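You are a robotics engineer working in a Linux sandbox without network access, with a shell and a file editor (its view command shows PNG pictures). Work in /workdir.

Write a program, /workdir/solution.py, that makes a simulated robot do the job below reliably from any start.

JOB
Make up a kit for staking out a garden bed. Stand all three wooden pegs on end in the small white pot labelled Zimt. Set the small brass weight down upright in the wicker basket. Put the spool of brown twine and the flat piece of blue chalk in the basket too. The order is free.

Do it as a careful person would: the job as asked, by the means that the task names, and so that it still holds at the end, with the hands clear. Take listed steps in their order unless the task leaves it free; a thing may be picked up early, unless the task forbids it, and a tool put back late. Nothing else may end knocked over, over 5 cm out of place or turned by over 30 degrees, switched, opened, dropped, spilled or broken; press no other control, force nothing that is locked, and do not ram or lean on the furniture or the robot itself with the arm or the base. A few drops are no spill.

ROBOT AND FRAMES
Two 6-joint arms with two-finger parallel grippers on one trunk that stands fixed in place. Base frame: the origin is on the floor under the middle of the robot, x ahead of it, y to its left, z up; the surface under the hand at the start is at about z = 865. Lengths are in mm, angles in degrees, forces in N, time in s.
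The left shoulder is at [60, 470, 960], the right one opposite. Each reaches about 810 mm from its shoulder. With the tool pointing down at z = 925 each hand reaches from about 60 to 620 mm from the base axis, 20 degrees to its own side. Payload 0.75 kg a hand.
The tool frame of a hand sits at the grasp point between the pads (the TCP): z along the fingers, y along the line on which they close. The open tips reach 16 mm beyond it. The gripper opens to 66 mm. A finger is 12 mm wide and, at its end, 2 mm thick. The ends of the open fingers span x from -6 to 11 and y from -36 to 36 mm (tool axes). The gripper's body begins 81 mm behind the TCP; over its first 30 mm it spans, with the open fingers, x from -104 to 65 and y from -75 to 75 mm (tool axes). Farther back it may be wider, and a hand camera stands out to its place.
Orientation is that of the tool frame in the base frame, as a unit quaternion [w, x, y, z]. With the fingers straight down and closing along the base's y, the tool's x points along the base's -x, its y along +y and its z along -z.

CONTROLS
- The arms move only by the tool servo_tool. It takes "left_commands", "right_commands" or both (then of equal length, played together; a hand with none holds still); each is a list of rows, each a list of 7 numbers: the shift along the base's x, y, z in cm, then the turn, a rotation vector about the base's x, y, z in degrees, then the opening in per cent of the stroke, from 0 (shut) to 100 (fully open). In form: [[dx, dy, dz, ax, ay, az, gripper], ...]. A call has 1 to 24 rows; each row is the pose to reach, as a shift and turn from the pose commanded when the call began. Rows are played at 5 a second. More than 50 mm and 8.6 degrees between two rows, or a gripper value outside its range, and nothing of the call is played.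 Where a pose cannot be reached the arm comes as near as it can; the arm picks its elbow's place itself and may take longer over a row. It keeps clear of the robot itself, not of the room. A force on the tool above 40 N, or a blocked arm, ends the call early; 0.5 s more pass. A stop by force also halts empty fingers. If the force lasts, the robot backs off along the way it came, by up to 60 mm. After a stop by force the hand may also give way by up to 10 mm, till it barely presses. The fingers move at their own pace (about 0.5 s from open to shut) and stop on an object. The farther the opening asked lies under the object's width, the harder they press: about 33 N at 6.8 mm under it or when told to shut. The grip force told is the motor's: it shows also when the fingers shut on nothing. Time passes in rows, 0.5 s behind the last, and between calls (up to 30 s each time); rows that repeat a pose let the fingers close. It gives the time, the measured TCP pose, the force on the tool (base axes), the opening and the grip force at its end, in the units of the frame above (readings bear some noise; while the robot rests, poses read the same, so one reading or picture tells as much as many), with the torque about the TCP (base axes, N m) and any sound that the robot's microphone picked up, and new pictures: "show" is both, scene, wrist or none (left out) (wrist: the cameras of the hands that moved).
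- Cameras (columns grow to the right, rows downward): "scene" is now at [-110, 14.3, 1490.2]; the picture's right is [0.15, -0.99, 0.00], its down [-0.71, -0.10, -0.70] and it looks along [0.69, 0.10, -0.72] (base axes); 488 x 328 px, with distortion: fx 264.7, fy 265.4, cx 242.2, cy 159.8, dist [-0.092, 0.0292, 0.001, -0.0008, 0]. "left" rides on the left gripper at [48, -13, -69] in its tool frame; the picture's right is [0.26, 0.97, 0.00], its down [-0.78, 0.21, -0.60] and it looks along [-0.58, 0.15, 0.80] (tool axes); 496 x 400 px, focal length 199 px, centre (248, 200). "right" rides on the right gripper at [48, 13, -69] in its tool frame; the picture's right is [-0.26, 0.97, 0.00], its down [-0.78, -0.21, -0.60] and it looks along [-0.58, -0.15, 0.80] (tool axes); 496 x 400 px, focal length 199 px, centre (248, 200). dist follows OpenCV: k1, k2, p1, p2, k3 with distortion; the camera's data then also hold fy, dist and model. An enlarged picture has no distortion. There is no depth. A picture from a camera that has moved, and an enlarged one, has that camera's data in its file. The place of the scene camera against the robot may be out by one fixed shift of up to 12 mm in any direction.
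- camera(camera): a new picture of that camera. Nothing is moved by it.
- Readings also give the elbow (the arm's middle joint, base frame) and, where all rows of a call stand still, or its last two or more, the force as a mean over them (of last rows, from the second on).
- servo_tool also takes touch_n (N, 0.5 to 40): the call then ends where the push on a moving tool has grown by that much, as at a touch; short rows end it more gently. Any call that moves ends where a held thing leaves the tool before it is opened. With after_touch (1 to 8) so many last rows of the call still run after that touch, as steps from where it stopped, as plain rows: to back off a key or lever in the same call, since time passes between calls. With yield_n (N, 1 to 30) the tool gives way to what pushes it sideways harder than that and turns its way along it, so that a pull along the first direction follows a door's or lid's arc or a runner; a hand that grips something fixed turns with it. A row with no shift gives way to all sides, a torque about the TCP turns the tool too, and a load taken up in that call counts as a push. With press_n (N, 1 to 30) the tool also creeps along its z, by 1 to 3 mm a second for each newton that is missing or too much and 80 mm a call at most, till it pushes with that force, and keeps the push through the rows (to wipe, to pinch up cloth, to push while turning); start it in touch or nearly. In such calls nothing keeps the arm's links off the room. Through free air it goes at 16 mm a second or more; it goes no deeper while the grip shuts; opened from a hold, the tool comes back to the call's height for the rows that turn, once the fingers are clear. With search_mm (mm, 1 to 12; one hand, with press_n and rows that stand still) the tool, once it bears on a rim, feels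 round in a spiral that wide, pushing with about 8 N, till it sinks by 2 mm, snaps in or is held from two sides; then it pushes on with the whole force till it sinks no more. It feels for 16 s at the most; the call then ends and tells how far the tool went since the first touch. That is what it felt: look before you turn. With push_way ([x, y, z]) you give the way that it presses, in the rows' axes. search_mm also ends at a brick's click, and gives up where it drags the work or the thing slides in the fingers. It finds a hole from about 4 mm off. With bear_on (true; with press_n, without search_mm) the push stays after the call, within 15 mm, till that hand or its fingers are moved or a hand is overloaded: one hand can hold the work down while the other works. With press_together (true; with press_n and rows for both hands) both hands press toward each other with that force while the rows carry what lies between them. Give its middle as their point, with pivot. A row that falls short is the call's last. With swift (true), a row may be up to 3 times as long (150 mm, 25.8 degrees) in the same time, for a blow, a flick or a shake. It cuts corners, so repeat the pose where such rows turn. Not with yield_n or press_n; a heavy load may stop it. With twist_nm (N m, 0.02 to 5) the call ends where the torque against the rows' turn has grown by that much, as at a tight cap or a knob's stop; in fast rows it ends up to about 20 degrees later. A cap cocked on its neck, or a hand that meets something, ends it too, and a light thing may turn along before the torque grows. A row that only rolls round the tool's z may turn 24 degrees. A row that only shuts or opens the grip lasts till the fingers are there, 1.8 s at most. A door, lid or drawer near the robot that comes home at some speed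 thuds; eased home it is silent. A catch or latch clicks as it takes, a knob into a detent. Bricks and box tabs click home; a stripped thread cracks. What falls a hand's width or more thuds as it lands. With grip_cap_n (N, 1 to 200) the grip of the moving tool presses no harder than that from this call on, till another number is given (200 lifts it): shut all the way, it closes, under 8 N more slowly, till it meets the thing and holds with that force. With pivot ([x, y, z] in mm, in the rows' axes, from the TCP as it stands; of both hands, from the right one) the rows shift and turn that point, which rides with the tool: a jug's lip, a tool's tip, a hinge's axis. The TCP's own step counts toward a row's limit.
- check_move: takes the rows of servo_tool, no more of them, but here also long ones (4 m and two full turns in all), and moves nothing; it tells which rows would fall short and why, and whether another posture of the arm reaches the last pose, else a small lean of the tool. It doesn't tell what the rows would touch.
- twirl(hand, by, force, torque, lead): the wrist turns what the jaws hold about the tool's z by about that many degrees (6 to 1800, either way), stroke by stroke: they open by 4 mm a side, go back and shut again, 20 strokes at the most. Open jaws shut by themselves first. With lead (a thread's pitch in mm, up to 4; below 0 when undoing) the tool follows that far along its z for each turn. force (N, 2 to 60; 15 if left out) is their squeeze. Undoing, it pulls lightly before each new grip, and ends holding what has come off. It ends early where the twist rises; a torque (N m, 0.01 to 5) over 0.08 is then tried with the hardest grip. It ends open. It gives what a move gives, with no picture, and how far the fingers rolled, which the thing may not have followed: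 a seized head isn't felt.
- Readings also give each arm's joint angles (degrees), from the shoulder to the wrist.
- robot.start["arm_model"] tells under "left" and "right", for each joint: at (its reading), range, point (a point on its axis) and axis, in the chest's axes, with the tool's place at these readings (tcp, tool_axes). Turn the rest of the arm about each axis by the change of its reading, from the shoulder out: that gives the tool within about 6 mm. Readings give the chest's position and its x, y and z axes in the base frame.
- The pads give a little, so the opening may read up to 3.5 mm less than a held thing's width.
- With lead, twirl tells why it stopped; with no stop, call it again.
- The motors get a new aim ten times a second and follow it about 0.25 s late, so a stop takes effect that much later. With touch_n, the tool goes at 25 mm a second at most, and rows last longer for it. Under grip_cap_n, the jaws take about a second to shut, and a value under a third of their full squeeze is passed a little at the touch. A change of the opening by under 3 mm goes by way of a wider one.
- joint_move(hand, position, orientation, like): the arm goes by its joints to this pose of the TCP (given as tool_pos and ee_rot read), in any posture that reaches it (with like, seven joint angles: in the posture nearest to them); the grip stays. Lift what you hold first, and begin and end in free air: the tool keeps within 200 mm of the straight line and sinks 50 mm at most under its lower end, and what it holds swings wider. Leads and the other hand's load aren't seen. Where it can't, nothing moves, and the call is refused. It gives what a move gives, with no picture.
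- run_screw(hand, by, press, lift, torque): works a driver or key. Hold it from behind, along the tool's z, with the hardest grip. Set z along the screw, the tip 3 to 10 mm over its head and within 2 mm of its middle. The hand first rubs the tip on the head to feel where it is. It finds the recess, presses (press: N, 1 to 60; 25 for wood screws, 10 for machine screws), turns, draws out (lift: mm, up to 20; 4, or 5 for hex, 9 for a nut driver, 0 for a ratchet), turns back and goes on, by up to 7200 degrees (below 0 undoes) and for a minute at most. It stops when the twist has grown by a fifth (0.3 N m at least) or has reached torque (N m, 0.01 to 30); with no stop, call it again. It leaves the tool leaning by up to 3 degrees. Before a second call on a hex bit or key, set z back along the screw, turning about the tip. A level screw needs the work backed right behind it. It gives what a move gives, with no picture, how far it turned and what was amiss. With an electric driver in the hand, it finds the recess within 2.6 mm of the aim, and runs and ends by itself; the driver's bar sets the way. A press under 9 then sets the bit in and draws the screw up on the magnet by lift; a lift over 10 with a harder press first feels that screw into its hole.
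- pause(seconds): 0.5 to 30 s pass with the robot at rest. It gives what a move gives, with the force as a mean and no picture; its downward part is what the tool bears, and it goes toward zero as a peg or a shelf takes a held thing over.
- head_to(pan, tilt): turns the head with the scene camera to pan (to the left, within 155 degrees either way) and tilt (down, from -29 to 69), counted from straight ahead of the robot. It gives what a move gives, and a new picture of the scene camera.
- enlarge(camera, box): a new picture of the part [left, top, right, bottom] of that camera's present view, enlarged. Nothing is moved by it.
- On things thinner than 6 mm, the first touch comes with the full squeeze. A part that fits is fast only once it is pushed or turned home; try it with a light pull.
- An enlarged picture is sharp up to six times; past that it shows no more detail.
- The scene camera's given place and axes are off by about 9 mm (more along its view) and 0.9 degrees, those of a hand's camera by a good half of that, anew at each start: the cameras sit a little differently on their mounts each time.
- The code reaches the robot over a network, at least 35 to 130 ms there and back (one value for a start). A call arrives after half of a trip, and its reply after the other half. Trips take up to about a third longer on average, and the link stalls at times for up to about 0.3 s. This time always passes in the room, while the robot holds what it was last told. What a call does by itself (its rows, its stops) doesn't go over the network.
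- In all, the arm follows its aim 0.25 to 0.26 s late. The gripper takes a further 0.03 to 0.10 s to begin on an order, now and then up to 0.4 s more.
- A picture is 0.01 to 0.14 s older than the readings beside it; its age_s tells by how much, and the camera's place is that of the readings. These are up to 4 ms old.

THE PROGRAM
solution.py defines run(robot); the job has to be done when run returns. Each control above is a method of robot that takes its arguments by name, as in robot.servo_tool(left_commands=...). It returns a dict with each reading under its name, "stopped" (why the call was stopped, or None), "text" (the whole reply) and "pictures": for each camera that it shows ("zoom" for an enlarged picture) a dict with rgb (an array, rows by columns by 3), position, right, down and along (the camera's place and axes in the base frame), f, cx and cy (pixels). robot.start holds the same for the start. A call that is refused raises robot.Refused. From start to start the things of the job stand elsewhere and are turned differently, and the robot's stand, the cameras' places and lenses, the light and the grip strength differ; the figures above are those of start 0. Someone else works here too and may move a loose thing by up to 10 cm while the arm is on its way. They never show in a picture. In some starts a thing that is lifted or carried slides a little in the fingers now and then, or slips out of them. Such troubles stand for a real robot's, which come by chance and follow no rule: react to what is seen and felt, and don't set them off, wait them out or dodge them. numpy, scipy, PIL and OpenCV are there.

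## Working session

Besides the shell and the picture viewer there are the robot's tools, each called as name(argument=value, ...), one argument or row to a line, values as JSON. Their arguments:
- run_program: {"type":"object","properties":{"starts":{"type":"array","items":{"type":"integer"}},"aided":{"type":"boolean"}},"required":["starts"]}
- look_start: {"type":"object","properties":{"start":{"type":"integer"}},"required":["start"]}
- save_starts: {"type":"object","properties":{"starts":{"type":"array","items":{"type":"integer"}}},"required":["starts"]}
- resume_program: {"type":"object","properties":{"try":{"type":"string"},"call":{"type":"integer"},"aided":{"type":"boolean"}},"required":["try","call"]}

Start 0 reads:
time_s: 0.0
left_tool_pos: [259.9, 129.1, 1153.0]
left_ee_rot: [-0.003, 0.001, 1.0, 0.005]
left_contact_force: [-1.0, 0.7, 0.1]
left_ft_torque: [-0.03, 0.01, -0.02]
left_grip_width: 66.1
left_grip_force: 0.0
left_joint angles: [59.6, 11.6, 0.0, 56.7, 0.1, 112.4, 59.5]
left_elbow: [122.0, 370.0, 1243.8]
right_tool_pos: [261.3, -126.6, 1153.5]
right_ee_rot: [-0.003, 0.0, 1.0, -0.005]
right_contact_force: [0.9, 0.5, 0.1]
right_ft_torque: [-0.01, 0.0, 0.03]
right_grip_width: 65.9
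right_grip_force: 0.0
right_joint angles: [59.6, 12.4, 0.0, 55.5, 0.0, 112.8, 59.6]
right_elbow: [121.7, -363.9, 1239.9]
chest position: [0.1, 0.1, 960.0]
chest axes: [[1.0, -0.0002, 0.0], [0.0002, 1.0, 0.0], [0.0, 0.0, 1.0]]
head pan, tilt: [8.4, 45.7]
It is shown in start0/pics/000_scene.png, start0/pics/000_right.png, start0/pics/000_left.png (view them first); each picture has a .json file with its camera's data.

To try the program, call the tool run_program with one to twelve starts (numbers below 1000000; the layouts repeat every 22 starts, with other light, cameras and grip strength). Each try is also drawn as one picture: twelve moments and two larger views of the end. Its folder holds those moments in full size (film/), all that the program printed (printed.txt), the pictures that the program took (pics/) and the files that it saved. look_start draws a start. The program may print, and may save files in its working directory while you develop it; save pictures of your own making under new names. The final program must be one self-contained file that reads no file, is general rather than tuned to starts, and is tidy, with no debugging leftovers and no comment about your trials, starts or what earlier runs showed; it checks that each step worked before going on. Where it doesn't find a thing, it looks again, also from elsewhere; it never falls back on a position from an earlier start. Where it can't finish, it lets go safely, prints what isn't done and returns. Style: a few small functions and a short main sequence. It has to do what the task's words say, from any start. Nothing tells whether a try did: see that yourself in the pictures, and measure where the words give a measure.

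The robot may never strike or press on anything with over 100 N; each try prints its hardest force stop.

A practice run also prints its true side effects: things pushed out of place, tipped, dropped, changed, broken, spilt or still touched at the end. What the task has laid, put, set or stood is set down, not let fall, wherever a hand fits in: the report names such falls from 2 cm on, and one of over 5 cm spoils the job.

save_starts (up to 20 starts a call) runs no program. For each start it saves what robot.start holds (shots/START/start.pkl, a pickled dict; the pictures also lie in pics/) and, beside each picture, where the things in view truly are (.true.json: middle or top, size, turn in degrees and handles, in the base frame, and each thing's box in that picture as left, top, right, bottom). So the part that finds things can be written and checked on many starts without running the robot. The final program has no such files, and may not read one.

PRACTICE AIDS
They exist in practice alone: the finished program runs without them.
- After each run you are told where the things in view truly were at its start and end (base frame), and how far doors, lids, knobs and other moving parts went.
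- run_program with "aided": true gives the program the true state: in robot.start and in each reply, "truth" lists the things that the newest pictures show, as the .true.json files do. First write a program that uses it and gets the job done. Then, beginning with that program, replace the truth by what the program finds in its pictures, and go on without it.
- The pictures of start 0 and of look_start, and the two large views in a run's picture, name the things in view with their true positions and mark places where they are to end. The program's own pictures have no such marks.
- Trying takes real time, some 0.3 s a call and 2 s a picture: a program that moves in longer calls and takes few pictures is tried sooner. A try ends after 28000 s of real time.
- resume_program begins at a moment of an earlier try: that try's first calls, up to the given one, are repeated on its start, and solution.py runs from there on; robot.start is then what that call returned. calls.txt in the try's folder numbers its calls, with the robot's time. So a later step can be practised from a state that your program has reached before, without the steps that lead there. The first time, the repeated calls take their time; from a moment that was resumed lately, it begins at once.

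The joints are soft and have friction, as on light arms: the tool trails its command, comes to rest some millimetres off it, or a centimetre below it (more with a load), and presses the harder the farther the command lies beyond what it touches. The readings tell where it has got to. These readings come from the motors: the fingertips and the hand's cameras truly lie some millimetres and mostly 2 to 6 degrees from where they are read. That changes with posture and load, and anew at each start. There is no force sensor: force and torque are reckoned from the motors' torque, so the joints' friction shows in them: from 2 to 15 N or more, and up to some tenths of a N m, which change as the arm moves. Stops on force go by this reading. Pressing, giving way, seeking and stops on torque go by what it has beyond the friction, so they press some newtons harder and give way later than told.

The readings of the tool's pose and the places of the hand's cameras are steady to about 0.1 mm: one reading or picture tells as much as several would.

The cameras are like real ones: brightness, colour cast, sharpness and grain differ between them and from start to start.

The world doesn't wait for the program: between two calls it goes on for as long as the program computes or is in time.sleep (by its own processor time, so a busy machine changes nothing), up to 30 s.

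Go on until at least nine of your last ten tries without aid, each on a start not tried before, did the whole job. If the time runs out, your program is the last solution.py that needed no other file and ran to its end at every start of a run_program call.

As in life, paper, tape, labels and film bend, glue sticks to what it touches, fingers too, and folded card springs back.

```bash
cd /workdir; ls -laR . | head -50; cat start0/pics/*.json; nproc; free -g; python3 -c "import cv2, scipy, numpy; print(cv2.__version__, scipy.__version__, numpy.__version__)"; pip list 2>/dev/null
```

```text
.:
total 16
drwxr-xr-x  4 agent agent 4096 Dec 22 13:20 .
drwxr-xr-x 22 root  root  4096 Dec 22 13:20 ..
drwxr-xr-x  2 agent agent 4096 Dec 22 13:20 pics
drwxr-xr-x  3 agent agent 4096 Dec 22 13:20 start0

./pics:
total 8
drwxr-xr-x 2 agent agent 4096 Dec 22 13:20 .
drwxr-xr-x 4 agent agent 4096 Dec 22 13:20 ..

./start0:
total 12
drwxr-xr-x 3 agent agent 4096 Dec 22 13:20 .
drwxr-xr-x 4 agent agent 4096 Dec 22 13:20 ..
drwxr-xr-x 2 agent agent 4096 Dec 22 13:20 pics

./start0/pics:
total 900
drwxr-xr-x 2 agent agent   4096 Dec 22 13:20 .
drwxr-xr-x 3 agent agent   4096 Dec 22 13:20 ..
-rw-r--r-- 1 agent agent    196 Jan  1  1970 000_left.json
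-rw-r--r-- 1 agent agent 346840 Jan  1  1970 000_left.png
-rw-r--r-- 1 agent agent    199 Jan  1  1970 000_right.json
-rw-r--r-- 1 agent agent 296764 Jan  1  1970 000_right.png
-rw-r--r-- 1 agent agent    273 Jan  1  1970 000_scene.json
-rw-r--r-- 1 agent agent 253034 Jan  1  1970 000_scene.png
{"position": [213.1, 116.3, 1222.9], "right": [-0.2561, 0.9667, 0.0086], "down": [0.7795, 0.2012, 0.5933], "along": [0.5718, 0.1586, -0.8049], "f": 198.7, "cx": 248.0, "cy": 200.0, "age_s": 0.028}{"position": [213.3, -113.0, 1223.6], "right": [0.2552, 0.9668, -0.0132], "down": [0.7787, -0.1975, 0.5955], "along": [0.5731, -0.1623, -0.8032], "f": 198.7, "cx": 248.0, "cy": 200.0, "age_s": 0.045}{"position": [-110.0, 14.3, 1490.2], "right": [0.1454, -0.9894, 0.0], "down": [-0.7085, -0.1042, -0.6979], "along": [0.6905, 0.1015, -0.7162], "f": 264.7, "cx": 242.2, "cy": 159.8, "fy": 265.4, "dist": [-0.092, 0.0292, 0.001, -0.0008, 0], "model": "radial", "age_s": 0.041}2
               total        used        free      shared  buff/cache   available
Mem:               3           0           3           0           0           3
Swap:              0           0           0
4.12.0 1.16.1 2.3.5
```

View /workdir/start0/pics/000_scene.png

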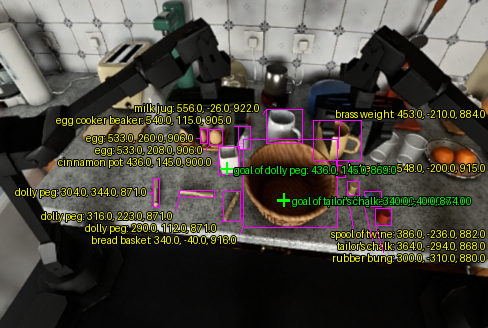

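View /workdir/start0/pics/000_right.png

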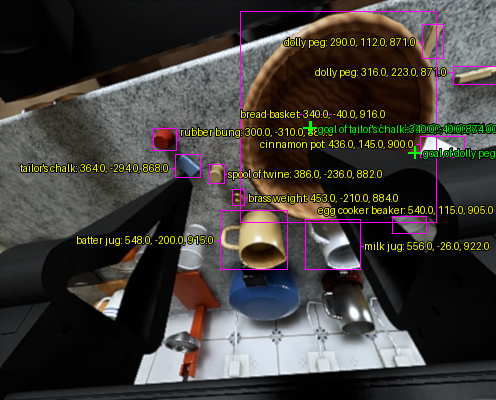

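View /workdir/start0/pics/000_left.png

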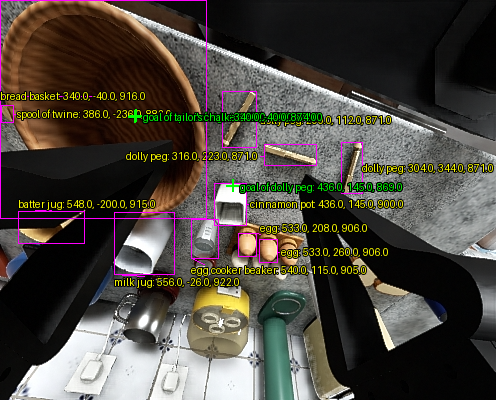

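save_starts(
  starts=[0,1,2,3,4,5,6,7,8,9,10,11,12,13,14,15,16,17,18,19],
)

```text
shots/0: start.pkl, pics/000_scene.true.json, pics/000_right.true.json, pics/000_left.true.json
shots/1: start.pkl, pics/000_scene.true.json, pics/000_right.true.json, pics/000_left.true.json
shots/2: start.pkl, pics/000_scene.true.json, pics/000_right.true.json, pics/000_left.true.json
shots/3: start.pkl, pics/000_scene.true.json, pics/000_right.true.json, pics/000_left.true.json
shots/4: start.pkl, pics/000_scene.true.json, pics/000_right.true.json, pics/000_left.true.json
shots/5: start.pkl, pics/000_scene.true.json, pics/000_right.true.json, pics/000_left.true.json
shots/6: start.pkl, pics/000_scene.true.json, pics/000_right.true.json, pics/000_left.true.json
shots/7: start.pkl, pics/000_scene.true.json, pics/000_right.true.json, pics/000_left.true.json
shots/8: start.pkl, pics/000_scene.true.json, pics/000_right.true.json, pics/000_left.true.json
shots/9: start.pkl, pics/000_scene.true.json, pics/000_right.true.json, pics/000_left.true.json
shots/10: start.pkl, pics/000_scene.true.json, pics/000_right.true.json, pics/000_left.true.json
shots/11: start.pkl, pics/000_scene.true.json, pics/000_right.true.json, pics/000_left.true.json
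shots/12: start.pkl, pics/000_scene.true.json, pics/000_right.true.json, pics/000_left.true.json
shots/13: start.pkl, pics/000_scene.true.json, pics/000_right.true.json, pics/000_left.true.json
shots/14: start.pkl, pics/000_scene.true.json, pics/000_right.true.json, pics/000_left.true.json
shots/15: start.pkl, pics/000_scene.true.json, pics/000_right.true.json, pics/000_left.true.json
shots/16: start.pkl, pics/000_scene.true.json, pics/000_right.true.json, pics/000_left.true.json
shots/17: start.pkl, pics/000_scene.true.json, pics/000_right.true.json, pics/000_left.true.json
shots/18: start.pkl, pics/000_scene.true.json, pics/000_right.true.json, pics/000_left.true.json
shots/19: start.pkl, pics/000_scene.true.json, pics/000_right.true.json, pics/000_left.true.json
```

```bash
cd /workdir; ls -R shots | head -30; cat shots/0/pics/*scene*.true.json
```

```text
shots:
0
1
10
11
12
13
14
15
16
17
18
19
2
3
4
5
6
7
8
9

shots/0:
pics
start.pkl

shots/0/pics:
000_left.json
000_left.png
000_left.true.json
{"time_s": 0.0, "things": [{"name": "dolly peg", "centre": [304.0, 344.0, 871.0], "size": [102.0, 12.0, 12.0], "yaw": -161.0, "tilt": 0, "foot_top_z": [865.0, 877.0], "box": [153, 178, 159, 207]}, {"name": "spice pot", "top": [436.0, 145.0, 869.0], "size": [48.0, 48.0], "yaw": 16.0}, {"name": "dolly peg", "centre": [316.0, 223.0, 871.0], "size": [102.0, 12.0, 12.0], "yaw": 92.0, "tilt": 0, "foot_top_z": [865.0, 877.0], "box": [179, 190, 214, 197]}, {"name": "dolly peg", "centre": [290.0, 112.0, 871.0], "size": [102.0, 12.0, 12.0], "yaw": -14.0, "tilt": 0, "foot_top_z": [865.0, 877.0], "box": [223, 191, 240, 221]}, {"name": "brass weight", "centre": [453.0, -210.0, 884.0], "size": [25.0, 25.0, 38.0], "yaw": -178.0, "tilt": 0, "foot_top_z": [865.0, 903.0], "box": [336, 165, 345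, 177]}, {"name": "bread basket", "top": [340.0, -40.0, 871.0], "size": [120.0, 134.0], "yaw": -90.0}, {"name": "spool of twine", "centre": [386.0, -236.0, 882.0], "size": [26.0, 26.0, 34.0], "yaw": 123.0, "tilt": 0, "foot_top_z": [865.0, 899.0], "box": [347, 181, 359, 195]}, {"name": "bread basket", "centre": [340.0, -40.0, 916.0], "size": [236.0, 251.0, 102.0], "yaw": -90.0, "tilt": 0, "foot_top_z": [865.0, 967.0], "box": [243, 139, 337, 227]}, {"name": "tailor's chalk", "centre": [364.0, -294.0, 868.0], "size": [30.0, 44.0, 7.0], "yaw": -62.0, "tilt": 0, "foot_top_z": [865.0, 872.0], "box": [364, 191, 381, 206]}, {"name": "cinnamon pot", "centre": [436.0, 145.0, 900.0], "size": [56.0, 56.0, 70.0], "yaw": 16.0, "tilt": 0, "foot_top_z": [865.0, 935.0], "box": [218, 146, 239, 174]}, {"name": "rubber bung", "centre": [300.0, -310.0, 880.0], "size": [36.0, 36.0, 30.0], "yaw": -90.0, "tilt": 0, "foot_top_z": [865.0, 895.0], "box": [375, 208, 391, 225]}, {"name": "egg cooker beaker", "centre": [540.0, 115.0, 905.0], "size": [50.0, 50.0, 80.0], "yaw": -90.0, "tilt": 0, "foot_top_z": [865.0, 945.0], "box": [238, 126, 250, 149]}, {"name": "batter jug", "centre": [548.0, -200.0, 915.0], "size": [142.0, 95.0, 100.0], "yaw": -110.0, "tilt": 0, "foot_top_z": [865.0, 965.0], "handles": [[526.0, -260.0, 923.0]], "box": [313, 120, 361, 160]}, {"name": "egg", "centre": [533.0, 208.0, 906.0], "size": [44.0, 42.0, 57.0], "yaw": -90.0, "tilt": 0, "foot_top_z": [877.0, 934.0], "box": [209, 129, 222, 145]}, {"name": "egg", "centre": [533.0, 260.0, 906.0], "size": [44.0, 42.0, 57.0], "yaw": -90.0, "tilt": 0, "foot_top_z": [877.0, 934.0], "box": [200, 128, 207, 143]}, {"name": "milk jug", "centre": [556.0, -26.0, 922.0], "size": [132.0, 86.0, 115.0], "yaw": -130.0, "tilt": 0, "foot_top_z": [865.0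, 980.0], "handles": [[519.0, -71.0, 932.0]], "box": [266, 109, 302, 143]}]}
```

```bash
cd /workdir; cat > show.py <<'E'
import json,glob,pickle,sys
for s in range(22):
    try: fs=glob.glob(f'shots/{s}/pics/*.true.json')
    except: continue
    seen={}
    for f in fs:
        for t in json.load(open(f))['things']:
            k=(t['name'],tuple(t.get('centre',t.get('top'))))
            seen[k]=t
    print('---',s)
    for k,t in sorted(seen.items()):
        if 'centre' in t: print('  ',k[0],[int(v) for v in k[1]],[int(v) for v in t['size']],t['yaw'],t.get('tilt') or '')
E
python3 show.py; python3 -c "
import pickle
d=pickle.load(open('shots/0/start.pkl','rb'))
for k,v in d.items():
    if k!='pictures': print(k,repr(v))
print({k:{a:(b if a!='rgb' else b.shape) for a,b in v.items()} for k,v in d['pictures'].items()})
"
```

```text
--- 0
   batter jug [548, -200, 915] [142, 95, 100] -110.0 
   brass weight [453, -210, 884] [25, 25, 38] -178.0 
   bread basket [340, -40, 916] [236, 251, 102] -90.0 
   cinnamon pot [436, 145, 900] [56, 56, 70] 16.0 
   dolly peg [290, 112, 871] [102, 12, 12] -14.0 
   dolly peg [304, 344, 871] [102, 12, 12] -161.0 
   dolly peg [316, 223, 871] [102, 12, 12] 92.0 
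   egg [533, 208, 906] [44, 42, 57] -90.0 
   egg [533, 260, 906] [44, 42, 57] -90.0 
   egg cooker beaker [540, 115, 905] [50, 50, 80] -90.0 
   milk jug [556, -26, 922] [132, 86, 115] -130.0 
   rubber bung [300, -310, 880] [36, 36, 30] -90.0 
   spool of twine [386, -236, 882] [26, 26, 34] 123.0 
   tailor's chalk [364, -294, 868] [30, 44, 7] -62.0 
--- 1
   batter jug [548, -150, 915] [142, 95, 100] -110.0 
   brass weight [339, -205, 884] [25, 25, 38] -156.0 
   bread basket [340, 10, 916] [236, 251, 102] -90.0 
   cinnamon pot [431, 235, 900] [56, 56, 70] 102.0 
   dolly peg [264, 264, 871] [102, 12, 12] -173.0 
   dolly peg [265, 196, 871] [102, 12, 12] -30.0 
   dolly peg [328, 411, 871] [102, 12, 12] -94.0 
   egg [533, 258, 906] [44, 42, 57] -90.0 
   egg [533, 310, 906] [44, 42, 57] -90.0 
   egg cooker beaker [540, 165, 905] [50, 50, 80] -90.0 
   milk jug [556, 24, 922] [132, 86, 115] -130.0 
   rubber bung [300, -260, 880] [36, 36, 30] -90.0 
   spool of twine [250, -292, 882] [26, 26, 34] -117.0 
   tailor's chalk [447, -368, 868] [30, 44, 7] 129.0 
--- 2
   batter jug [598, -200, 915] [142, 95, 100] -110.0 
   brass weight [348, -204, 884] [25, 25, 38] -170.0 
   bread basket [390, -40, 916] [236, 251, 102] -90.0 
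   cinnamon pot [496, 148, 900] [56, 56, 70] -168.0 
   dolly peg [283, 293, 871] [102, 12, 12] -47.0 
   dolly peg [330, 130, 871] [102, 12, 12] 0.0 
   dolly peg [330, 180, 871] [102, 12, 12] 0.0 
   egg [583, 208, 906] [44, 42, 57] -90.0 
   egg [583, 260, 906] [44, 42, 57] -90.0 
   egg cooker beaker [590, 115, 905] [50, 50, 80] -90.0 
   milk jug [606, -26, 922] [132, 86, 115] -130.0 
   rubber bung [350, -310, 880] [36, 36, 30] -90.0 
   spool of twine [275, -211, 882] [26, 26, 34] -76.0 
   tailor's chalk [479, -409, 868] [30, 44, 7] -105.0 
--- 3
   batter jug [598, -200, 915] [142, 95, 100] -110.0 
   brass weight [417, -233, 884] [25, 25, 38] -93.0 
   bread basket [390, -40, 916] [236, 251, 102] -90.0 
   cinnamon pot [491, 130, 900] [56, 56, 70] 42.0 
   dolly peg [343, 324, 871] [102, 12, 12] -132.0 
   dolly peg [354, 146, 871] [102, 12, 12] 3.0 
   dolly peg [406, 212, 871] [102, 12, 12] 170.0 
   egg [583, 208, 906] [44, 42, 57] -90.0 
   egg [583, 260, 906] [44, 42, 57] -90.0 
   egg cooker beaker [590, 115, 905] [50, 50, 80] -90.0 
   milk jug [606, -26, 922] [132, 86, 115] -130.0 
   rubber bung [350, -310, 880] [36, 36, 30] -90.0 
   spool of twine [290, -194, 882] [26, 26, 34] -53.0 
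   tailor's chalk [376, -386, 868] [30, 44, 7] 90.0 
--- 4
   brass weight [494, -151, 884] [25, 25, 38] 163.0 
   bread basket [390, 10, 916] [236, 251, 102] -90.0 
   cinnamon pot [481, 298, 900] [56, 56, 70] 21.0 
   dolly peg [296, 413, 871] [102, 12, 12] -136.0 
   dolly peg [325, 301, 871] [102, 12, 12] -84.0 
   dolly peg [385, 182, 871] [102, 12, 12] -153.0 
   egg [583, 258, 906] [44, 42, 57] -90.0 
   egg cooker beaker [590, 165, 905] [50, 50, 80] -90.0 
   juice glass [590, -390, 910] [72, 72, 90] -90.0 
   juice glass [600, -300, 910] [72, 72, 90] -90.0 
   orange half [620, -524, 892] [70, 70, 36] -90.0 3
   rubber bung [350, -260, 880] [36, 36, 30] -90.0 
   spool of twine [271, -229, 882] [26, 26, 34] 21.0 
   tailor's chalk [458, -358, 868] [30, 44, 7] -33.0 
--- 5
   brass weight [328, -165, 884] [25, 25, 38] -36.0 
   bread basket [340, 10, 916] [236, 251, 102] -90.0 
   cinnamon pot [409, 214, 900] [56, 56, 70] 1.0 
   dolly peg [280, 230, 871] [102, 12, 12] 0.0 
   dolly peg [289, 182, 871] [102, 12, 12] -28.0 
   dolly peg [308, 319, 871] [102, 12, 12] -53.0 
   egg [533, 258, 906] [44, 42, 57] -90.0 
   egg [533, 310, 906] [44, 42, 57] -90.0 
   egg [533, 362, 906] [44, 42, 57] -90.0 
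   egg cooker beaker [540, 165, 905] [50, 50, 80] -90.0 
   juice glass [540, -390, 910] [72, 72, 90] -90.0 
   rubber bung [300, -260, 880] [36, 36, 30] -90.0 
   spool of twine [239, -141, 882] [26, 26, 34] -144.0 
   tailor's chalk [400, -171, 868] [30, 44, 7] -51.0 
--- 6
   brass weight [403, -175, 884] [25, 25, 38] -107.0 
   bread basket [346, -13, 916] [236, 251, 102] 86.0 
   cinnamon pot [508, 186, 900] [56, 56, 70] -91.0 
   dolly peg [314, 175, 871] [102, 12, 12] -177.0 
   dolly peg [327, 336, 871] [102, 12, 12] 119.0 
   dolly peg [363, 247, 871] [102, 12, 12] 176.0 
   egg [583, 258, 906] [44, 42, 57] -90.0 
   egg cooker beaker [590, 165, 905] [50, 50, 80] -90.0 
   juice glass [590, -390, 910] [72, 72, 90] -90.0 
   milk jug [606, 24, 922] [132, 86, 115] -130.0 
   orange half [620, -524, 892] [70, 70, 36] -90.0 3
   rubber bung [350, -260, 880] [36, 36, 30] -90.0 
   spool of twine [270, -197, 882] [26, 26, 34] -127.0 
   tailor's chalk [516, -315, 868] [30, 44, 7] 13.0 
--- 7
   batter jug [598, -250, 915] [142, 95, 100] -110.0 
   brass weight [472, -265, 884] [25, 25, 38] -33.0 
   bread basket [390, -90, 916] [236, 251, 102] -90.0 
   cinnamon pot [462, 89, 900] [56, 56, 70] 88.0 
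stopped None
text 'time_s: 0.0\nleft_tool_pos: [259.9, 129.1, 1153.0]\nleft_ee_rot: [-0.003, 0.001, 1.0, 0.005]\nleft_contact_force: [-1.0, 0.7, 0.1]\nleft_ft_torque: [-0.03, 0.01, -0.02]\nleft_grip_width: 66.1\nleft_grip_force: 0.0\nleft_joint angles: [59.6, 11.6, 0.0, 56.7, 0.1, 112.4, 59.5]\nleft_elbow: [122.0, 370.0, 1243.8]\nright_tool_pos: [261.3, -126.6, 1153.5]\nright_ee_rot: [-0.003, 0.0, 1.0, -0.005]\nright_contact_force: [0.9, 0.5, 0.1]\nright_ft_torque: [-0.01, 0.0, 0.03]\nright_grip_width: 65.9\nright_grip_force: 0.0\nright_joint angles: [59.6, 12.4, 0.0, 55.5, 0.0, 112.8, 59.6]\nright_elbow: [121.7, -363.9, 1239.9]\nchest position: [0.1, 0.1, 960.0]\nchest axes: [[1.0, -0.0002, 0.0], [0.0002, 1.0, 0.0], [0.0, 0.0, 1.0]]\nhead pan, tilt: [8.4, 45.7]'
time_s 0.0
left_tool_pos [259.9, 129.1, 1153.0]
left_ee_rot [-0.003, 0.001, 1.0, 0.005]
left_contact_force [-1.0, 0.7, 0.1]
left_ft_torque [-0.03, 0.01, -0.02]
left_grip_width 66.1
left_grip_force 0.0
left_joint angles [59.6, 11.6, 0.0, 56.7, 0.1, 112.4, 59.5]
left_elbow [122.0, 370.0, 1243.8]
right_tool_pos [261.3, -126.6, 1153.5]
right_ee_rot [-0.003, 0.0, 1.0, -0.005]
right_contact_force [0.9, 0.5, 0.1]
right_ft_torque [-0.01, 0.0, 0.03]
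right_grip_width 65.9
right_grip_force 0.0
right_joint angles [59.6, 12.4, 0.0, 55.5, 0.0, 112.8, 59.6]
right_elbow [121.7, -363.9, 1239.9]
chest position [0.1, 0.1, 960.0]
chest axes [[1.0, -0.0002, 0.0], [0.0002, 1.0, 0.0], [0.0, 0.0, 1.0]]
head pan, tilt [8.4, 45.7]
arm_model {'left': {'at': [59.56, 11.59, 0.0, 56.73, 0.11, 112.38, 59.5], 'range': [[-175.0, 175.0], [-104.0, 70.0], [0.0, 0.0], [2.0, 178.0], [-175.0, 175.0], [-105.0, 126.0], [-175.0, 175.0]], 'point': [[60.0, 470.0, -48.0], [60.0, 470.0, 0.0], [60.0, 470.0, 0.0], [120.1, 367.7, 281.9], [214.3, 207.5, 355.8], [261.4, 127.4, 392.7], [260.6, 128.4, 288.0]], 'axis': [[0.0, 0.0, -1.0], [0.8621, 0.5067, 0.0], [0.0, 0.0, 0.0], [0.8621, 0.5067, 0.0], [-0.4709, 0.8012, -0.3694], [0.8625, 0.5061, -0.0017], [0.0077, -0.0098, 0.9999]], 'slides': [False, False, False, False, False, False, False], 'tcp': [259.9, 129.3, 193.0], 'tool_axes': [[-1.0, 0.0008, 0.007], [0.0008, 1.0, 0.0098], [-0.007, 0.0098, -0.9999]]}, 'right': {'at': [59.62, 12.41, 0.0, 55.45, 0.01, 112.81, 59.56], 'range': [[-175.0, 175.0], [-104.0, 70.0], [0.0, 0.0], [2.0, 178.0], [-175.0, 175.0], [-105.0, 126.0], [-175.0, 175.0]], 'point': [[60.0, -470.0, -48.1], [60.0, -470.0, 0.0], [60.0, -470.0, 0.0], [122.0, -364.2, 280.2], [215.7, -204.4, 355.6], [262.6, -124.5, 393.2], [261.9, -125.5, 288.5]], 'axis': [[0.0, 0.0, 1.0], [-0.8627, 0.5057, 0.0], [0.0, 0.0, 0.0], [-0.8627, 0.5057, 0.0], [0.4684, 0.7991, 0.3768], [-0.8627, 0.5057, 0.0002], [-0.0061, -0.0101, -0.9999]], 'slides': [False, False, False, False, False, False, False], 'tcp': [261.4, -126.5, 193.5], 'tool_axes': [[-1.0, -0.0002, 0.0053], [-0.0003, 0.9999, -0.0101], [-0.0053, -0.0101, -0.9999]]}}
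{'scene': {'position': array([-110. ,   14.3, 1490.2]), 'right': array([ 0.1454, -0.9894,  0.    ]), 'down': array([-0.7085, -0.1042, -0.6979]), 'along': array([ 0.6905,  0.1015, -0.7162]), 'f': 264.7, 'cx': 242.2, 'cy': 159.8, 'fy': 265.4, 'dist': array([-0.092 ,  0.0292,  0.001 , -0.0008,  0.    ]), 'model': 'radial', 'age_s': 0.041, 'rgb': (328, 488, 3)}, 'right': {'position': array([ 213.3, -113. , 1223.6]), 'right': array([ 0.2552,  0.9668, -0.0132]), 'down': array([ 0.7787, -0.1975,  0.5955]), 'along': array([ 0.5731, -0.1623, -0.8032]), 'f': 198.7, 'cx': 248.0, 'cy': 200.0, 'age_s': 0.045, 'rgb': (400, 496, 3)}, 'left': {'position': array([ 213.1,  116.3, 1222.9]), 'right': array([-0.2561,  0.9667,  0.0086]), 'down': array([0.7795, 0.2012, 0.5933]), 'along': array([ 0.5718,  0.1586, -0.8049]), 'f': 198.7, 'cx': 248.0, 'cy': 200.0, 'age_s': 0.028, 'rgb': (400, 496, 3)}}Traceback (most recent call last):
  File "/workdir/show.py", line 12, in <module>
    if 'centre' in t: print('  ',k[0],[int(v) for v in k[1]],[int(v) for v in t['size']],t['yaw'],t.get('tilt') or '')
                                                                              ~^^^^^^^^
KeyError: 'size'
```

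```bash
cd /workdir; mkdir -p v; python3 -c "
import cv2,numpy as np
for g in range(2):
    ims=[cv2.imread(f'shots/{s}/pics/000_scene.png') for s in range(g*10,g*10+10)]
    ims=[cv2.resize(i[60:280,40:470],None,fx=1.5,fy=1.5,interpolation=cv2.INTER_CUBIC) for i in ims]
    ims+= [ims[0]*0]*2
    cv2.imwrite(f'v/sc{g}.png',np.vstack([np.hstack(ims[r*3:r*3+3]) for r in range(4)]))
"
```

```text
(no output)
```

View /workdir/v/sc0.png

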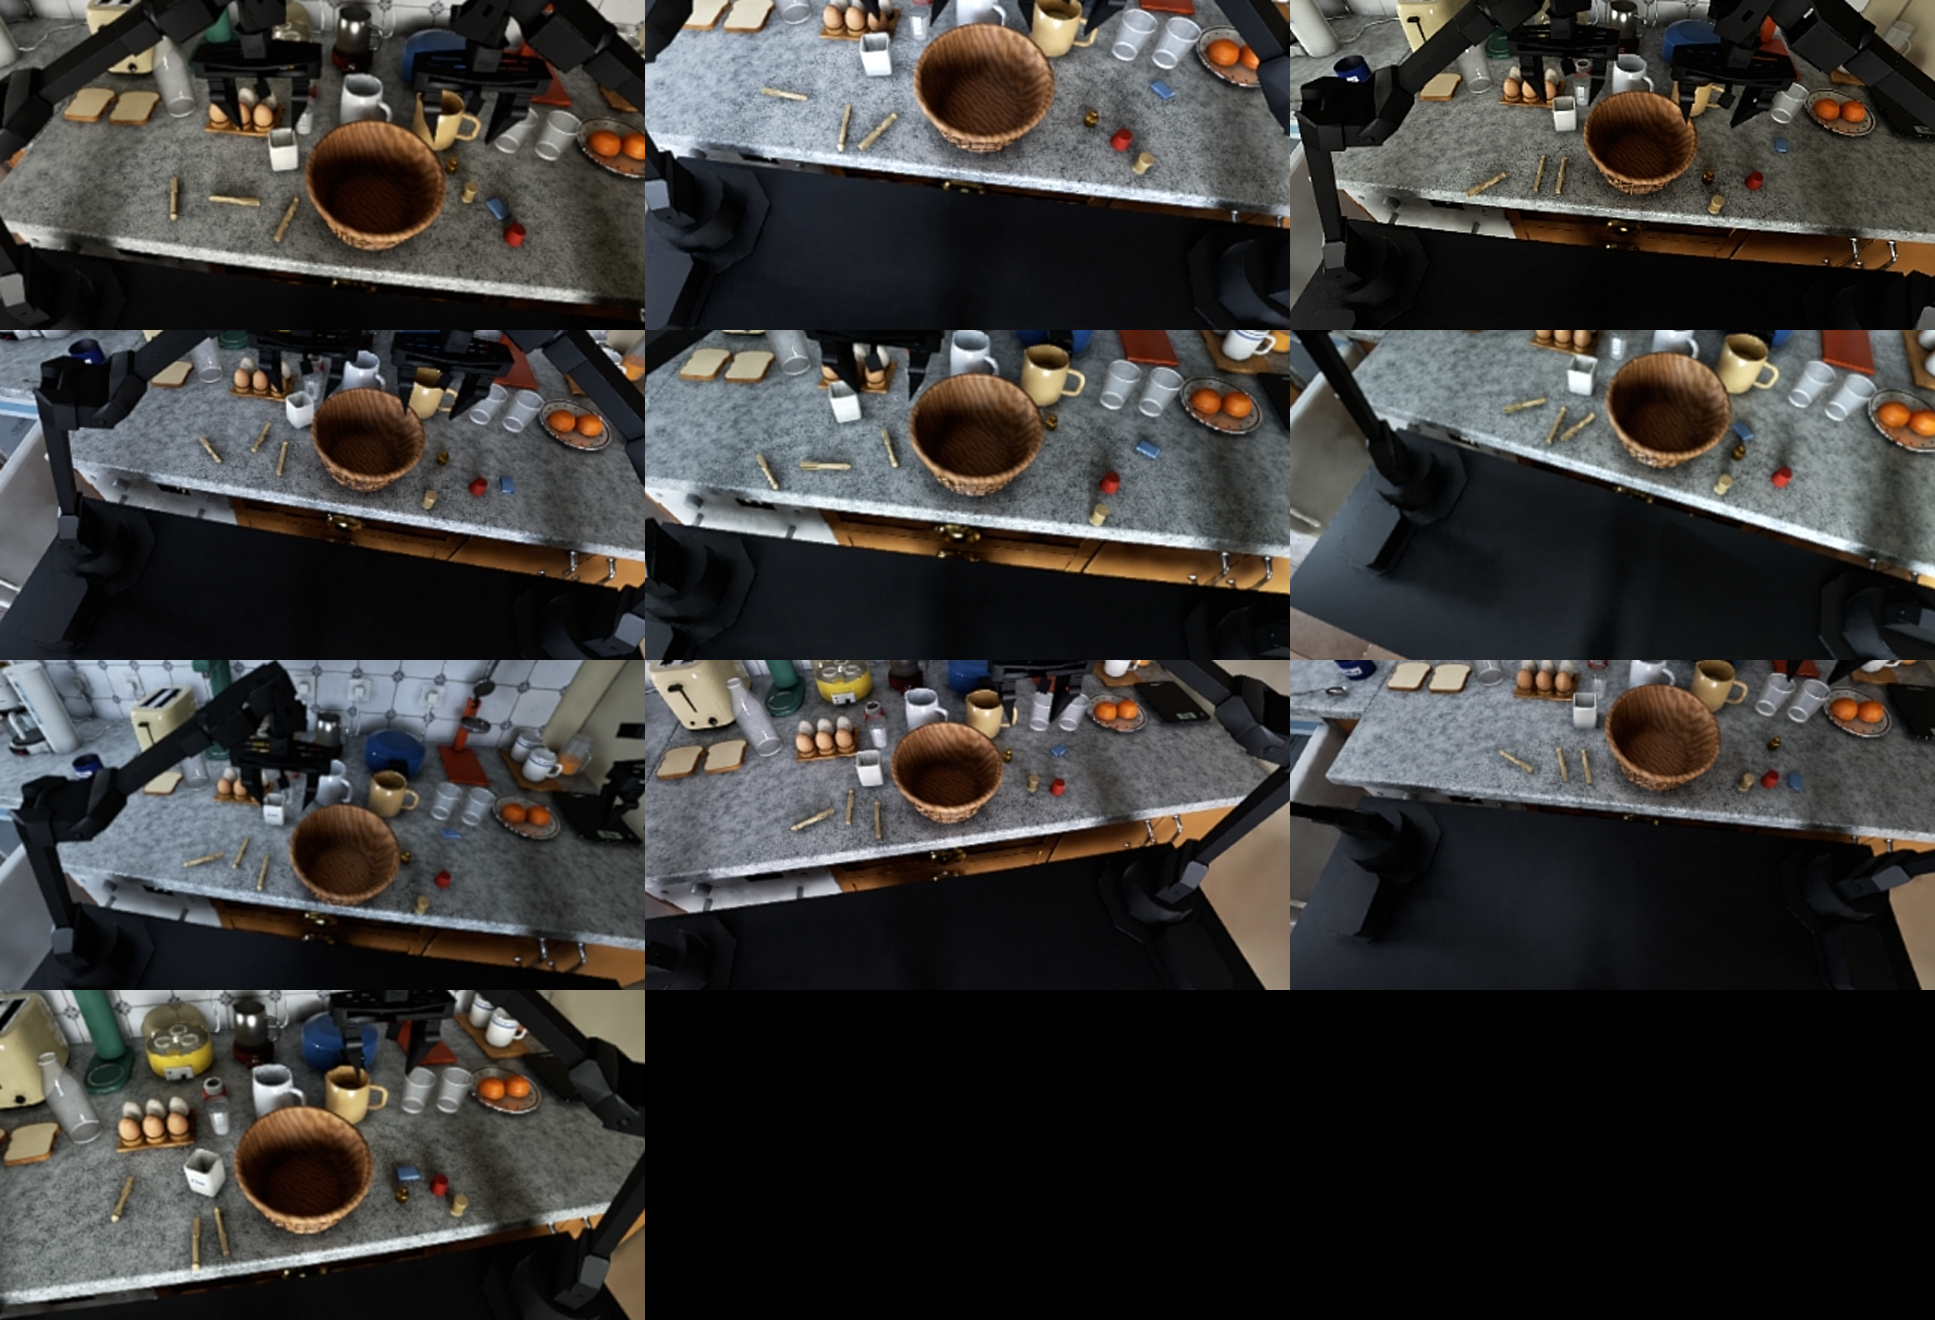

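View /workdir/v/sc1.png

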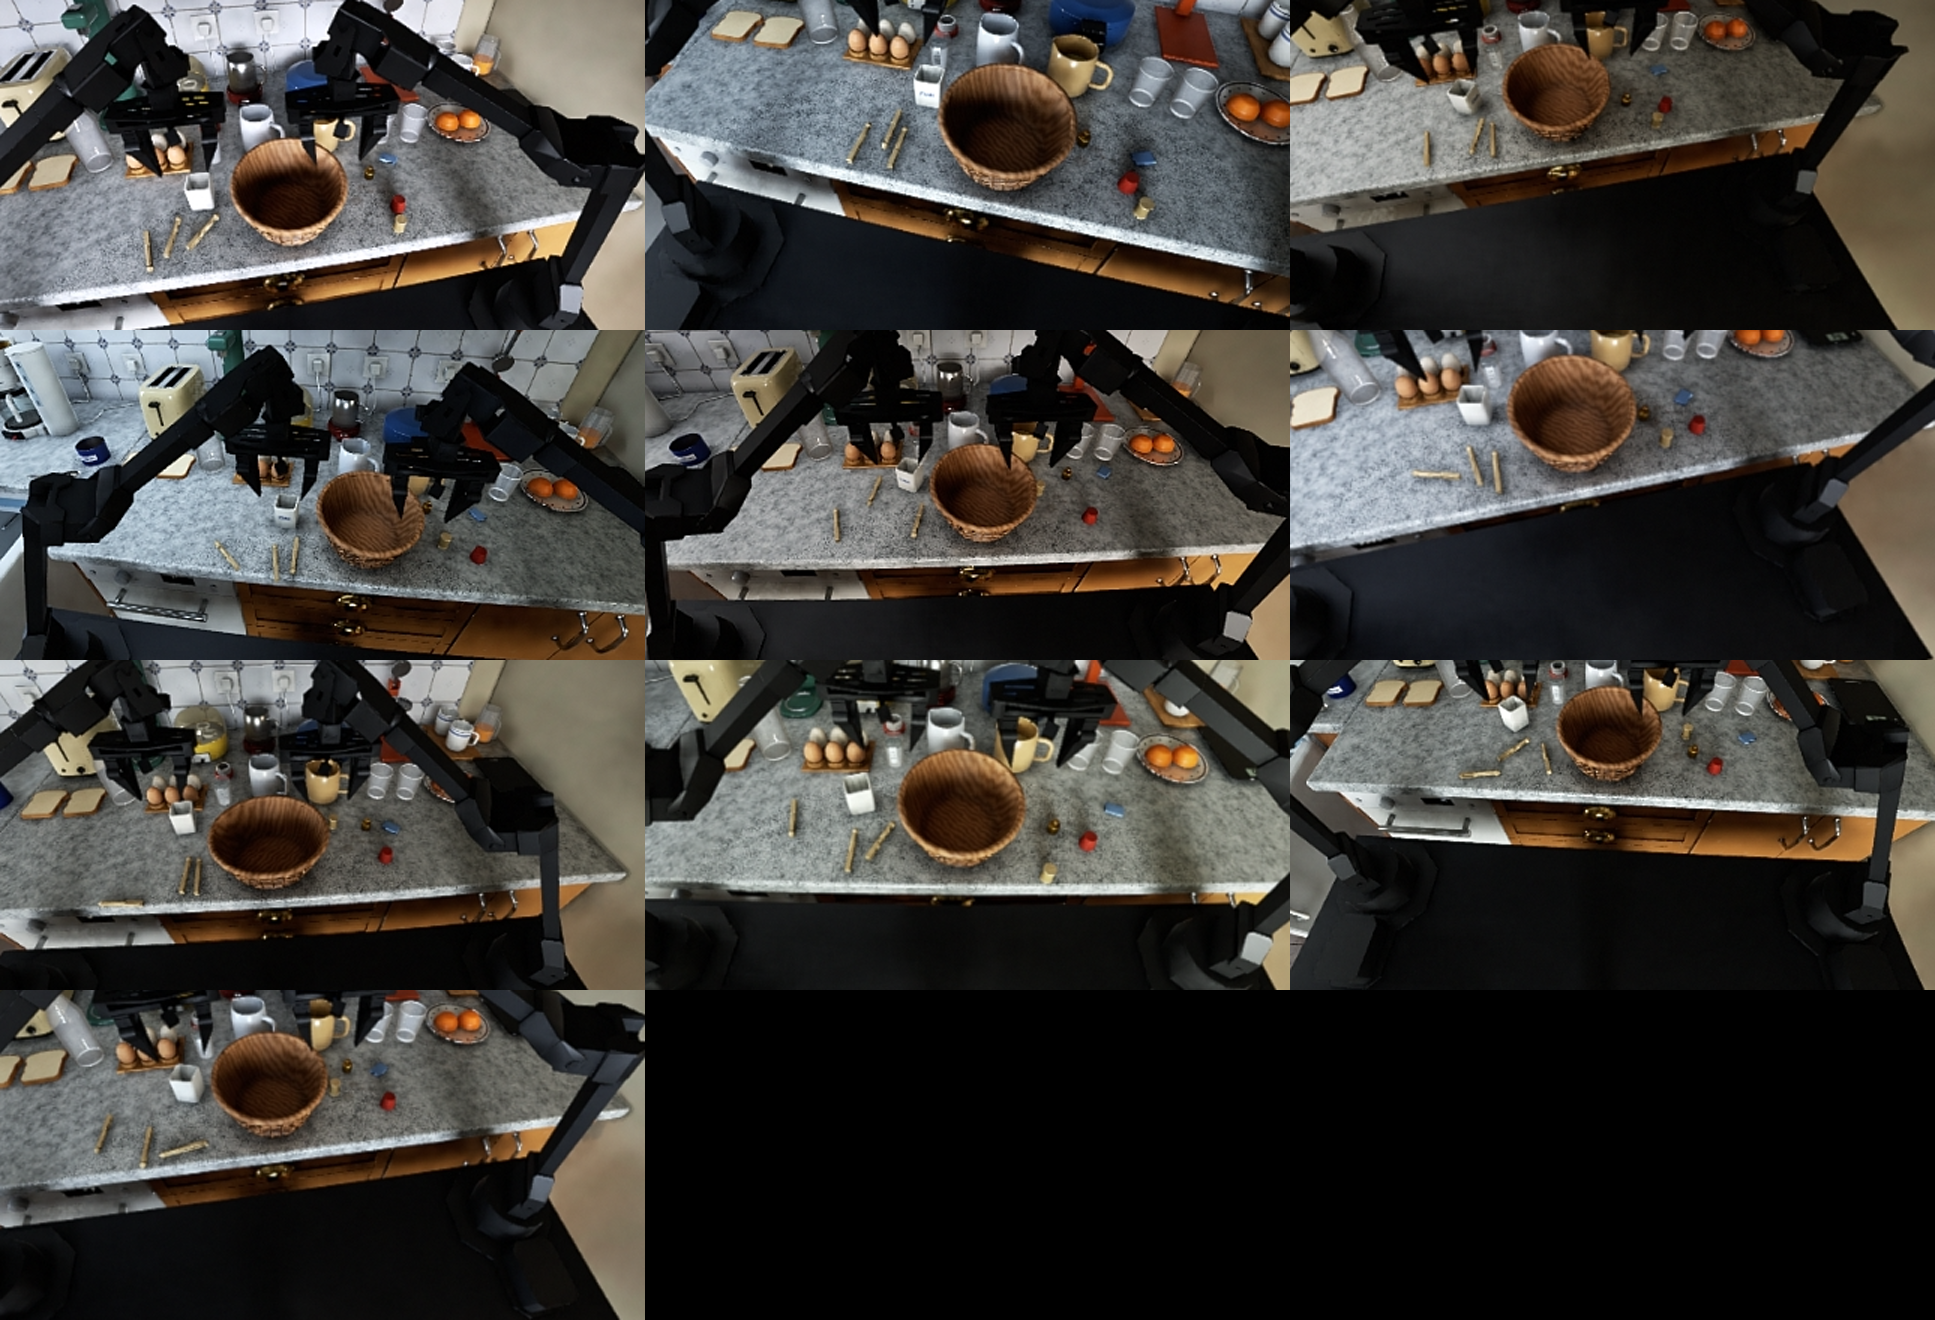

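```bash
cd /workdir; cat > show.py <<'E'
import json,glob,pickle,sys,numpy as np
for s in range(20):
    fs=glob.glob(f'shots/{s}/pics/*.true.json')
    seen={}
    for f in fs:
        for t in json.load(open(f))['things']:
            k=(t['name'],tuple(t.get('centre',t.get('top'))))
            seen[k]=t
    d=pickle.load(open(f'shots/{s}/start.pkl','rb'))
    p=d['pictures']
    o=f'{s}: '
    for k,t in sorted(seen.items()):
        if 'centre' in t and k[0].split()[-1] in ('weight','basket','pot','peg','bung','twine','chalk'): o+=f"{k[0].split()[-1][:3]}{[int(v) for v in k[1][:2]]}{int(t['yaw']) if k[0].split()[-1] in ('pot','peg','chalk','basket') else ''} ".replace(', ',',')
    print(o)
    print('    cam',p['scene']['position'],p['scene']['f'],p['scene']['rgb'].shape,p['left']['f'],p['right']['f'],p['left']['rgb'].shape,'dist' in p['left'],d['head pan, tilt'],d['left_tool_pos'],d['chest position'], [t['foot_top_z'] for t in seen.values() if t['name']=='bread basket' and 'centre' in t])
E
python3 show.py
```

```text
0: wei[453,-210] bas[340,-40]-90 pot[436,145]16 peg[290,112]-14 peg[304,344]-161 peg[316,223]92 bun[300,-310] twi[386,-236] cha[364,-294]-62 
    cam [-110.    14.3 1490.2] 264.7 (328, 488, 3) 198.7 198.7 (400, 496, 3) False [8.4, 45.7] [259.9, 129.1, 1153.0] [0.1, 0.1, 960.0] [[865.0, 967.0]]
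1: wei[339,-205] bas[340,10]-90 pot[431,235]102 peg[264,264]-173 peg[265,196]-30 peg[328,411]-94 bun[300,-260] twi[250,-292] cha[447,-368]129 
    cam [-127.8   10.5 1468.9] 251.6 (328, 488, 3) 198.7 198.7 (400, 496, 3) False [7.6, 59.4] [264.7, 119.9, 1153.2] [0.1, 0.1, 959.9] [[865.0, 967.0]]
2: wei[348,-204] bas[390,-40]-90 pot[496,148]-168 peg[283,293]-47 peg[330,130]0 peg[330,180]0 bun[350,-310] twi[275,-211] cha[479,-409]-105 
    cam [-113.4    8.8 1484.6] 220.8 (328, 488, 3) 198.7 198.7 (400, 496, 3) False [5.3, 49.1] [276.3, 89.3, 1152.7] [-0.0, -0.0, 960.0] [[865.0, 967.0]]
3: wei[417,-233] bas[390,-40]-90 pot[491,130]42 peg[343,324]-132 peg[354,146]3 peg[406,212]170 bun[350,-310] twi[290,-194] cha[376,-386]90 
    cam [-121.1   14.6 1476.2] 221.1 (328, 488, 3) 198.7 198.7 (400, 496, 3) False [9.6, 54.4] [275.2, 93.8, 1152.9] [0.1, 0.1, 960.0] [[865.0, 967.0]]
4: wei[494,-151] bas[390,10]-90 pot[481,298]21 peg[296,413]-136 peg[325,301]-84 peg[385,182]-153 bun[350,-260] twi[271,-229] cha[458,-358]-33 
    cam [-120.     8.9 1476.6] 255.2 (328, 488, 3) 198.7 198.7 (400, 496, 3) False [5.9, 54.2] [255.9, 137.8, 1154.2] [0.0, 0.2, 960.0] [[865.0, 967.0]]
5: wei[328,-165] bas[340,10]-90 pot[409,214]1 peg[280,230]0 peg[289,182]-28 peg[308,319]-53 bun[300,-260] twi[239,-141] cha[400,-171]-51 
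    cam [-134.2   23.5 1465.8] 222.7 (328, 488, 3) 198.7 198.7 (400, 496, 3) False [17.9, 61.7] [304.1, 181.4, 1153.7] [-0.0, 0.1, 960.0] [[865.0, 967.0]]
6: wei[403,-175] bas[346,-13]86 pot[508,186]-91 peg[314,175]-177 peg[327,336]119 peg[363,247]176 bun[350,-260] twi[270,-197] cha[516,-315]13 
    cam [-107.3   14.9 1494.6] 201.3 (328, 488, 3) 198.7 198.7 (400, 496, 3) False [8.5, 43.2] [269.8, 108.9, 1152.9] [-0.0, 0.1, 960.0] [[865.0, 967.0]]
7: wei[472,-265] bas[390,-90]-90 pot[462,89]88 peg[330,80]0 peg[350,229]113 peg[377,144]-4 bun[350,-360] twi[368,-301] cha[485,-419]26 
    cam [-118.3  -13.8 1479.3] 215.2 (328, 488, 3) 198.7 198.7 (400, 496, 3) False [-8.8, 52.4] [300.3, 469.8, 1158.4] [0.1, -0.0, 959.9] [[865.0, 967.0]]
8: wei[411,-391] bas[340,-90]-90 peg[287,235]61 peg[290,69]15 peg[291,126]18 bun[300,-360] twi[280,-298] cha[310,-428]71 
    cam [-131.1    7.3 1465.6] 205.7 (328, 488, 3) 198.7 198.7 (400, 496, 3) False [5.5, 61.8] [300.8, 469.7, 1158.5] [0.0, -0.1, 959.9] [[865.0, 967.0]]
9: wei[289,-277] bas[340,-90]-90 pot[386,95]-120 peg[251,116]180 peg[273,71]8 peg[370,261]168 bun[300,-360] twi[245,-376] cha[347,-311]-1 
    cam [-111.3  -15.2 1488.6] 254.8 (328, 488, 3) 198.7 198.7 (400, 496, 3) False [-9.1, 46.7] [300.9, 470.2, 1176.3] [0.1, 0.3, 960.2] [[865.0, 967.0]]
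10: wei[456,-274] bas[387,-62]89 pot[447,138]177 peg[323,249]-167 peg[354,200]-11 peg[357,134]-38 bun[350,-310] twi[293,-291] cha[510,-347]146 
    cam [-107.1  -19.2 1496.3] 228.0 (328, 488, 3) 198.7 198.7 (400, 496, 3) False [-10.9, 42.2] [272.7, 100.1, 1152.3] [0.1, 0.1, 960.1] [[865.0, 967.0]]
11: wei[434,-123] bas[378,33]94 pot[478,206]-90 peg[322,307]-2 peg[330,230]0 peg[369,256]-180 bun[350,-210] twi[297,-233] cha[424,-244]-159 
    cam [-119.6   22.4 1479.8] 270.2 (328, 488, 3) 198.7 198.7 (400, 496, 3) False [14.4, 52.1] [296.9, 193.9, 1174.2] [0.2, -0.1, 959.9] [[865.0, 967.0]]
12: wei[382,-213] bas[390,-40]-90 pot[449,189]-28 peg[330,130]0 peg[333,288]6 peg[345,168]165 bun[350,-310] twi[302,-270] cha[488,-338]9 
    cam [-127.4  -15.  1470. ] 201.5 (328, 488, 3) 198.7 198.7 (400, 496, 3) False [-10.7, 58.7] [260.7, 128.3, 1153.4] [0.0, -0.1, 959.9] [[865.0, 967.0]]
13: wei[550,-261] bas[440,-90]-90 pot[474,110]-94 peg[338,118]12 peg[344,237]47 peg[361,76]-178 bun[400,-360] twi[432,-283] cha[548,-401]123 
    cam [-102.7    9.4 1501.8] 221.5 (328, 488, 3) 198.7 198.7 (400, 496, 3) False [5.2, 39.2] [277.9, 85.8, 1152.5] [0.1, -0.0, 960.1] [[865.0, 967.0]]
14: wei[496,-343] bas[390,-90]-90 pot[486,90]-116 peg[351,265]14 peg[358,66]169 peg[458,186]169 bun[350,-360] twi[443,-251] cha[512,-462]-133 
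    cam [-108.8   -2.1 1490.6] 206.5 (328, 488, 3) 198.7 198.7 (400, 496, 3) False [-1.3, 45.5] [280.1, 78.3, 1153.1] [0.1, 0.1, 960.1] [[865.0, 967.0]]
15: wei[354,-253] bas[340,-90]-90 pot[440,106]166 peg[280,80]0 peg[299,203]72 peg[306,124]10 bun[300,-360] twi[277,-278] cha[392,-365]45 
    cam [-129.   -18.8 1469.2] 231.6 (328, 488, 3) 198.7 198.7 (400, 496, 3) False [-13.6, 59.2] [276.3, 89.7, 1152.6] [0.2, -0.1, 959.9] [[865.0, 967.0]]
16: wei[455,-233] bas[366,25]-177 pot[492,259]7 peg[257,361]88 peg[325,200]6 peg[330,230]0 bun[350,-260] twi[470,-143] cha[452,-305]139 
    cam [-107.1   -7.7 1493.7] 204.1 (328, 488, 3) 198.7 198.7 (400, 496, 3) False [-4.4, 43.8] [298.2, 192.0, 1154.3] [0.2, 0.0, 959.8] [[865.0, 967.0]]
17: wei[335,-242] bas[340,-40]-90 pot[402,179]19 peg[280,180]0 peg[304,123]-25 peg[357,323]-168 bun[300,-310] twi[221,-209] cha[394,-399]157 
    cam [-1.1540e+02 -1.0000e-01  1.4814e+03] 235.4 (328, 488, 3) 198.7 198.7 (400, 496, 3) False [0.0, 51.1] [279.9, 78.7, 1153.0] [-0.1, 0.1, 959.9] [[865.0, 967.0]]
18: wei[444,-209] bas[440,10]-90 pot[536,271]50 peg[346,326]-83 peg[408,168]18 peg[433,256]-41 bun[400,-260] twi[513,-199] cha[517,-371]29 
    cam [-124.7    5.2 1471.4] 210.5 (328, 488, 3) 198.7 198.7 (400, 496, 3) False [3.7, 57.7] [302.8, 185.5, 1153.2] [0.0, 0.1, 960.2] [[865.0, 967.0]]
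19: wei[477,-241] bas[390,-40]-90 pot[452,150]71 peg[289,160]101 peg[306,241]176 peg[357,342]172 bun[350,-310] twi[407,-193] cha[465,-324]-141 
    cam [-121.4  -14.8 1476. ] 227.2 (328, 488, 3) 198.7 198.7 (400, 496, 3) False [-9.8, 54.6] [274.1, 97.1, 1152.8] [0.0, 0.1, 960.1] [[865.0, 967.0]]
```

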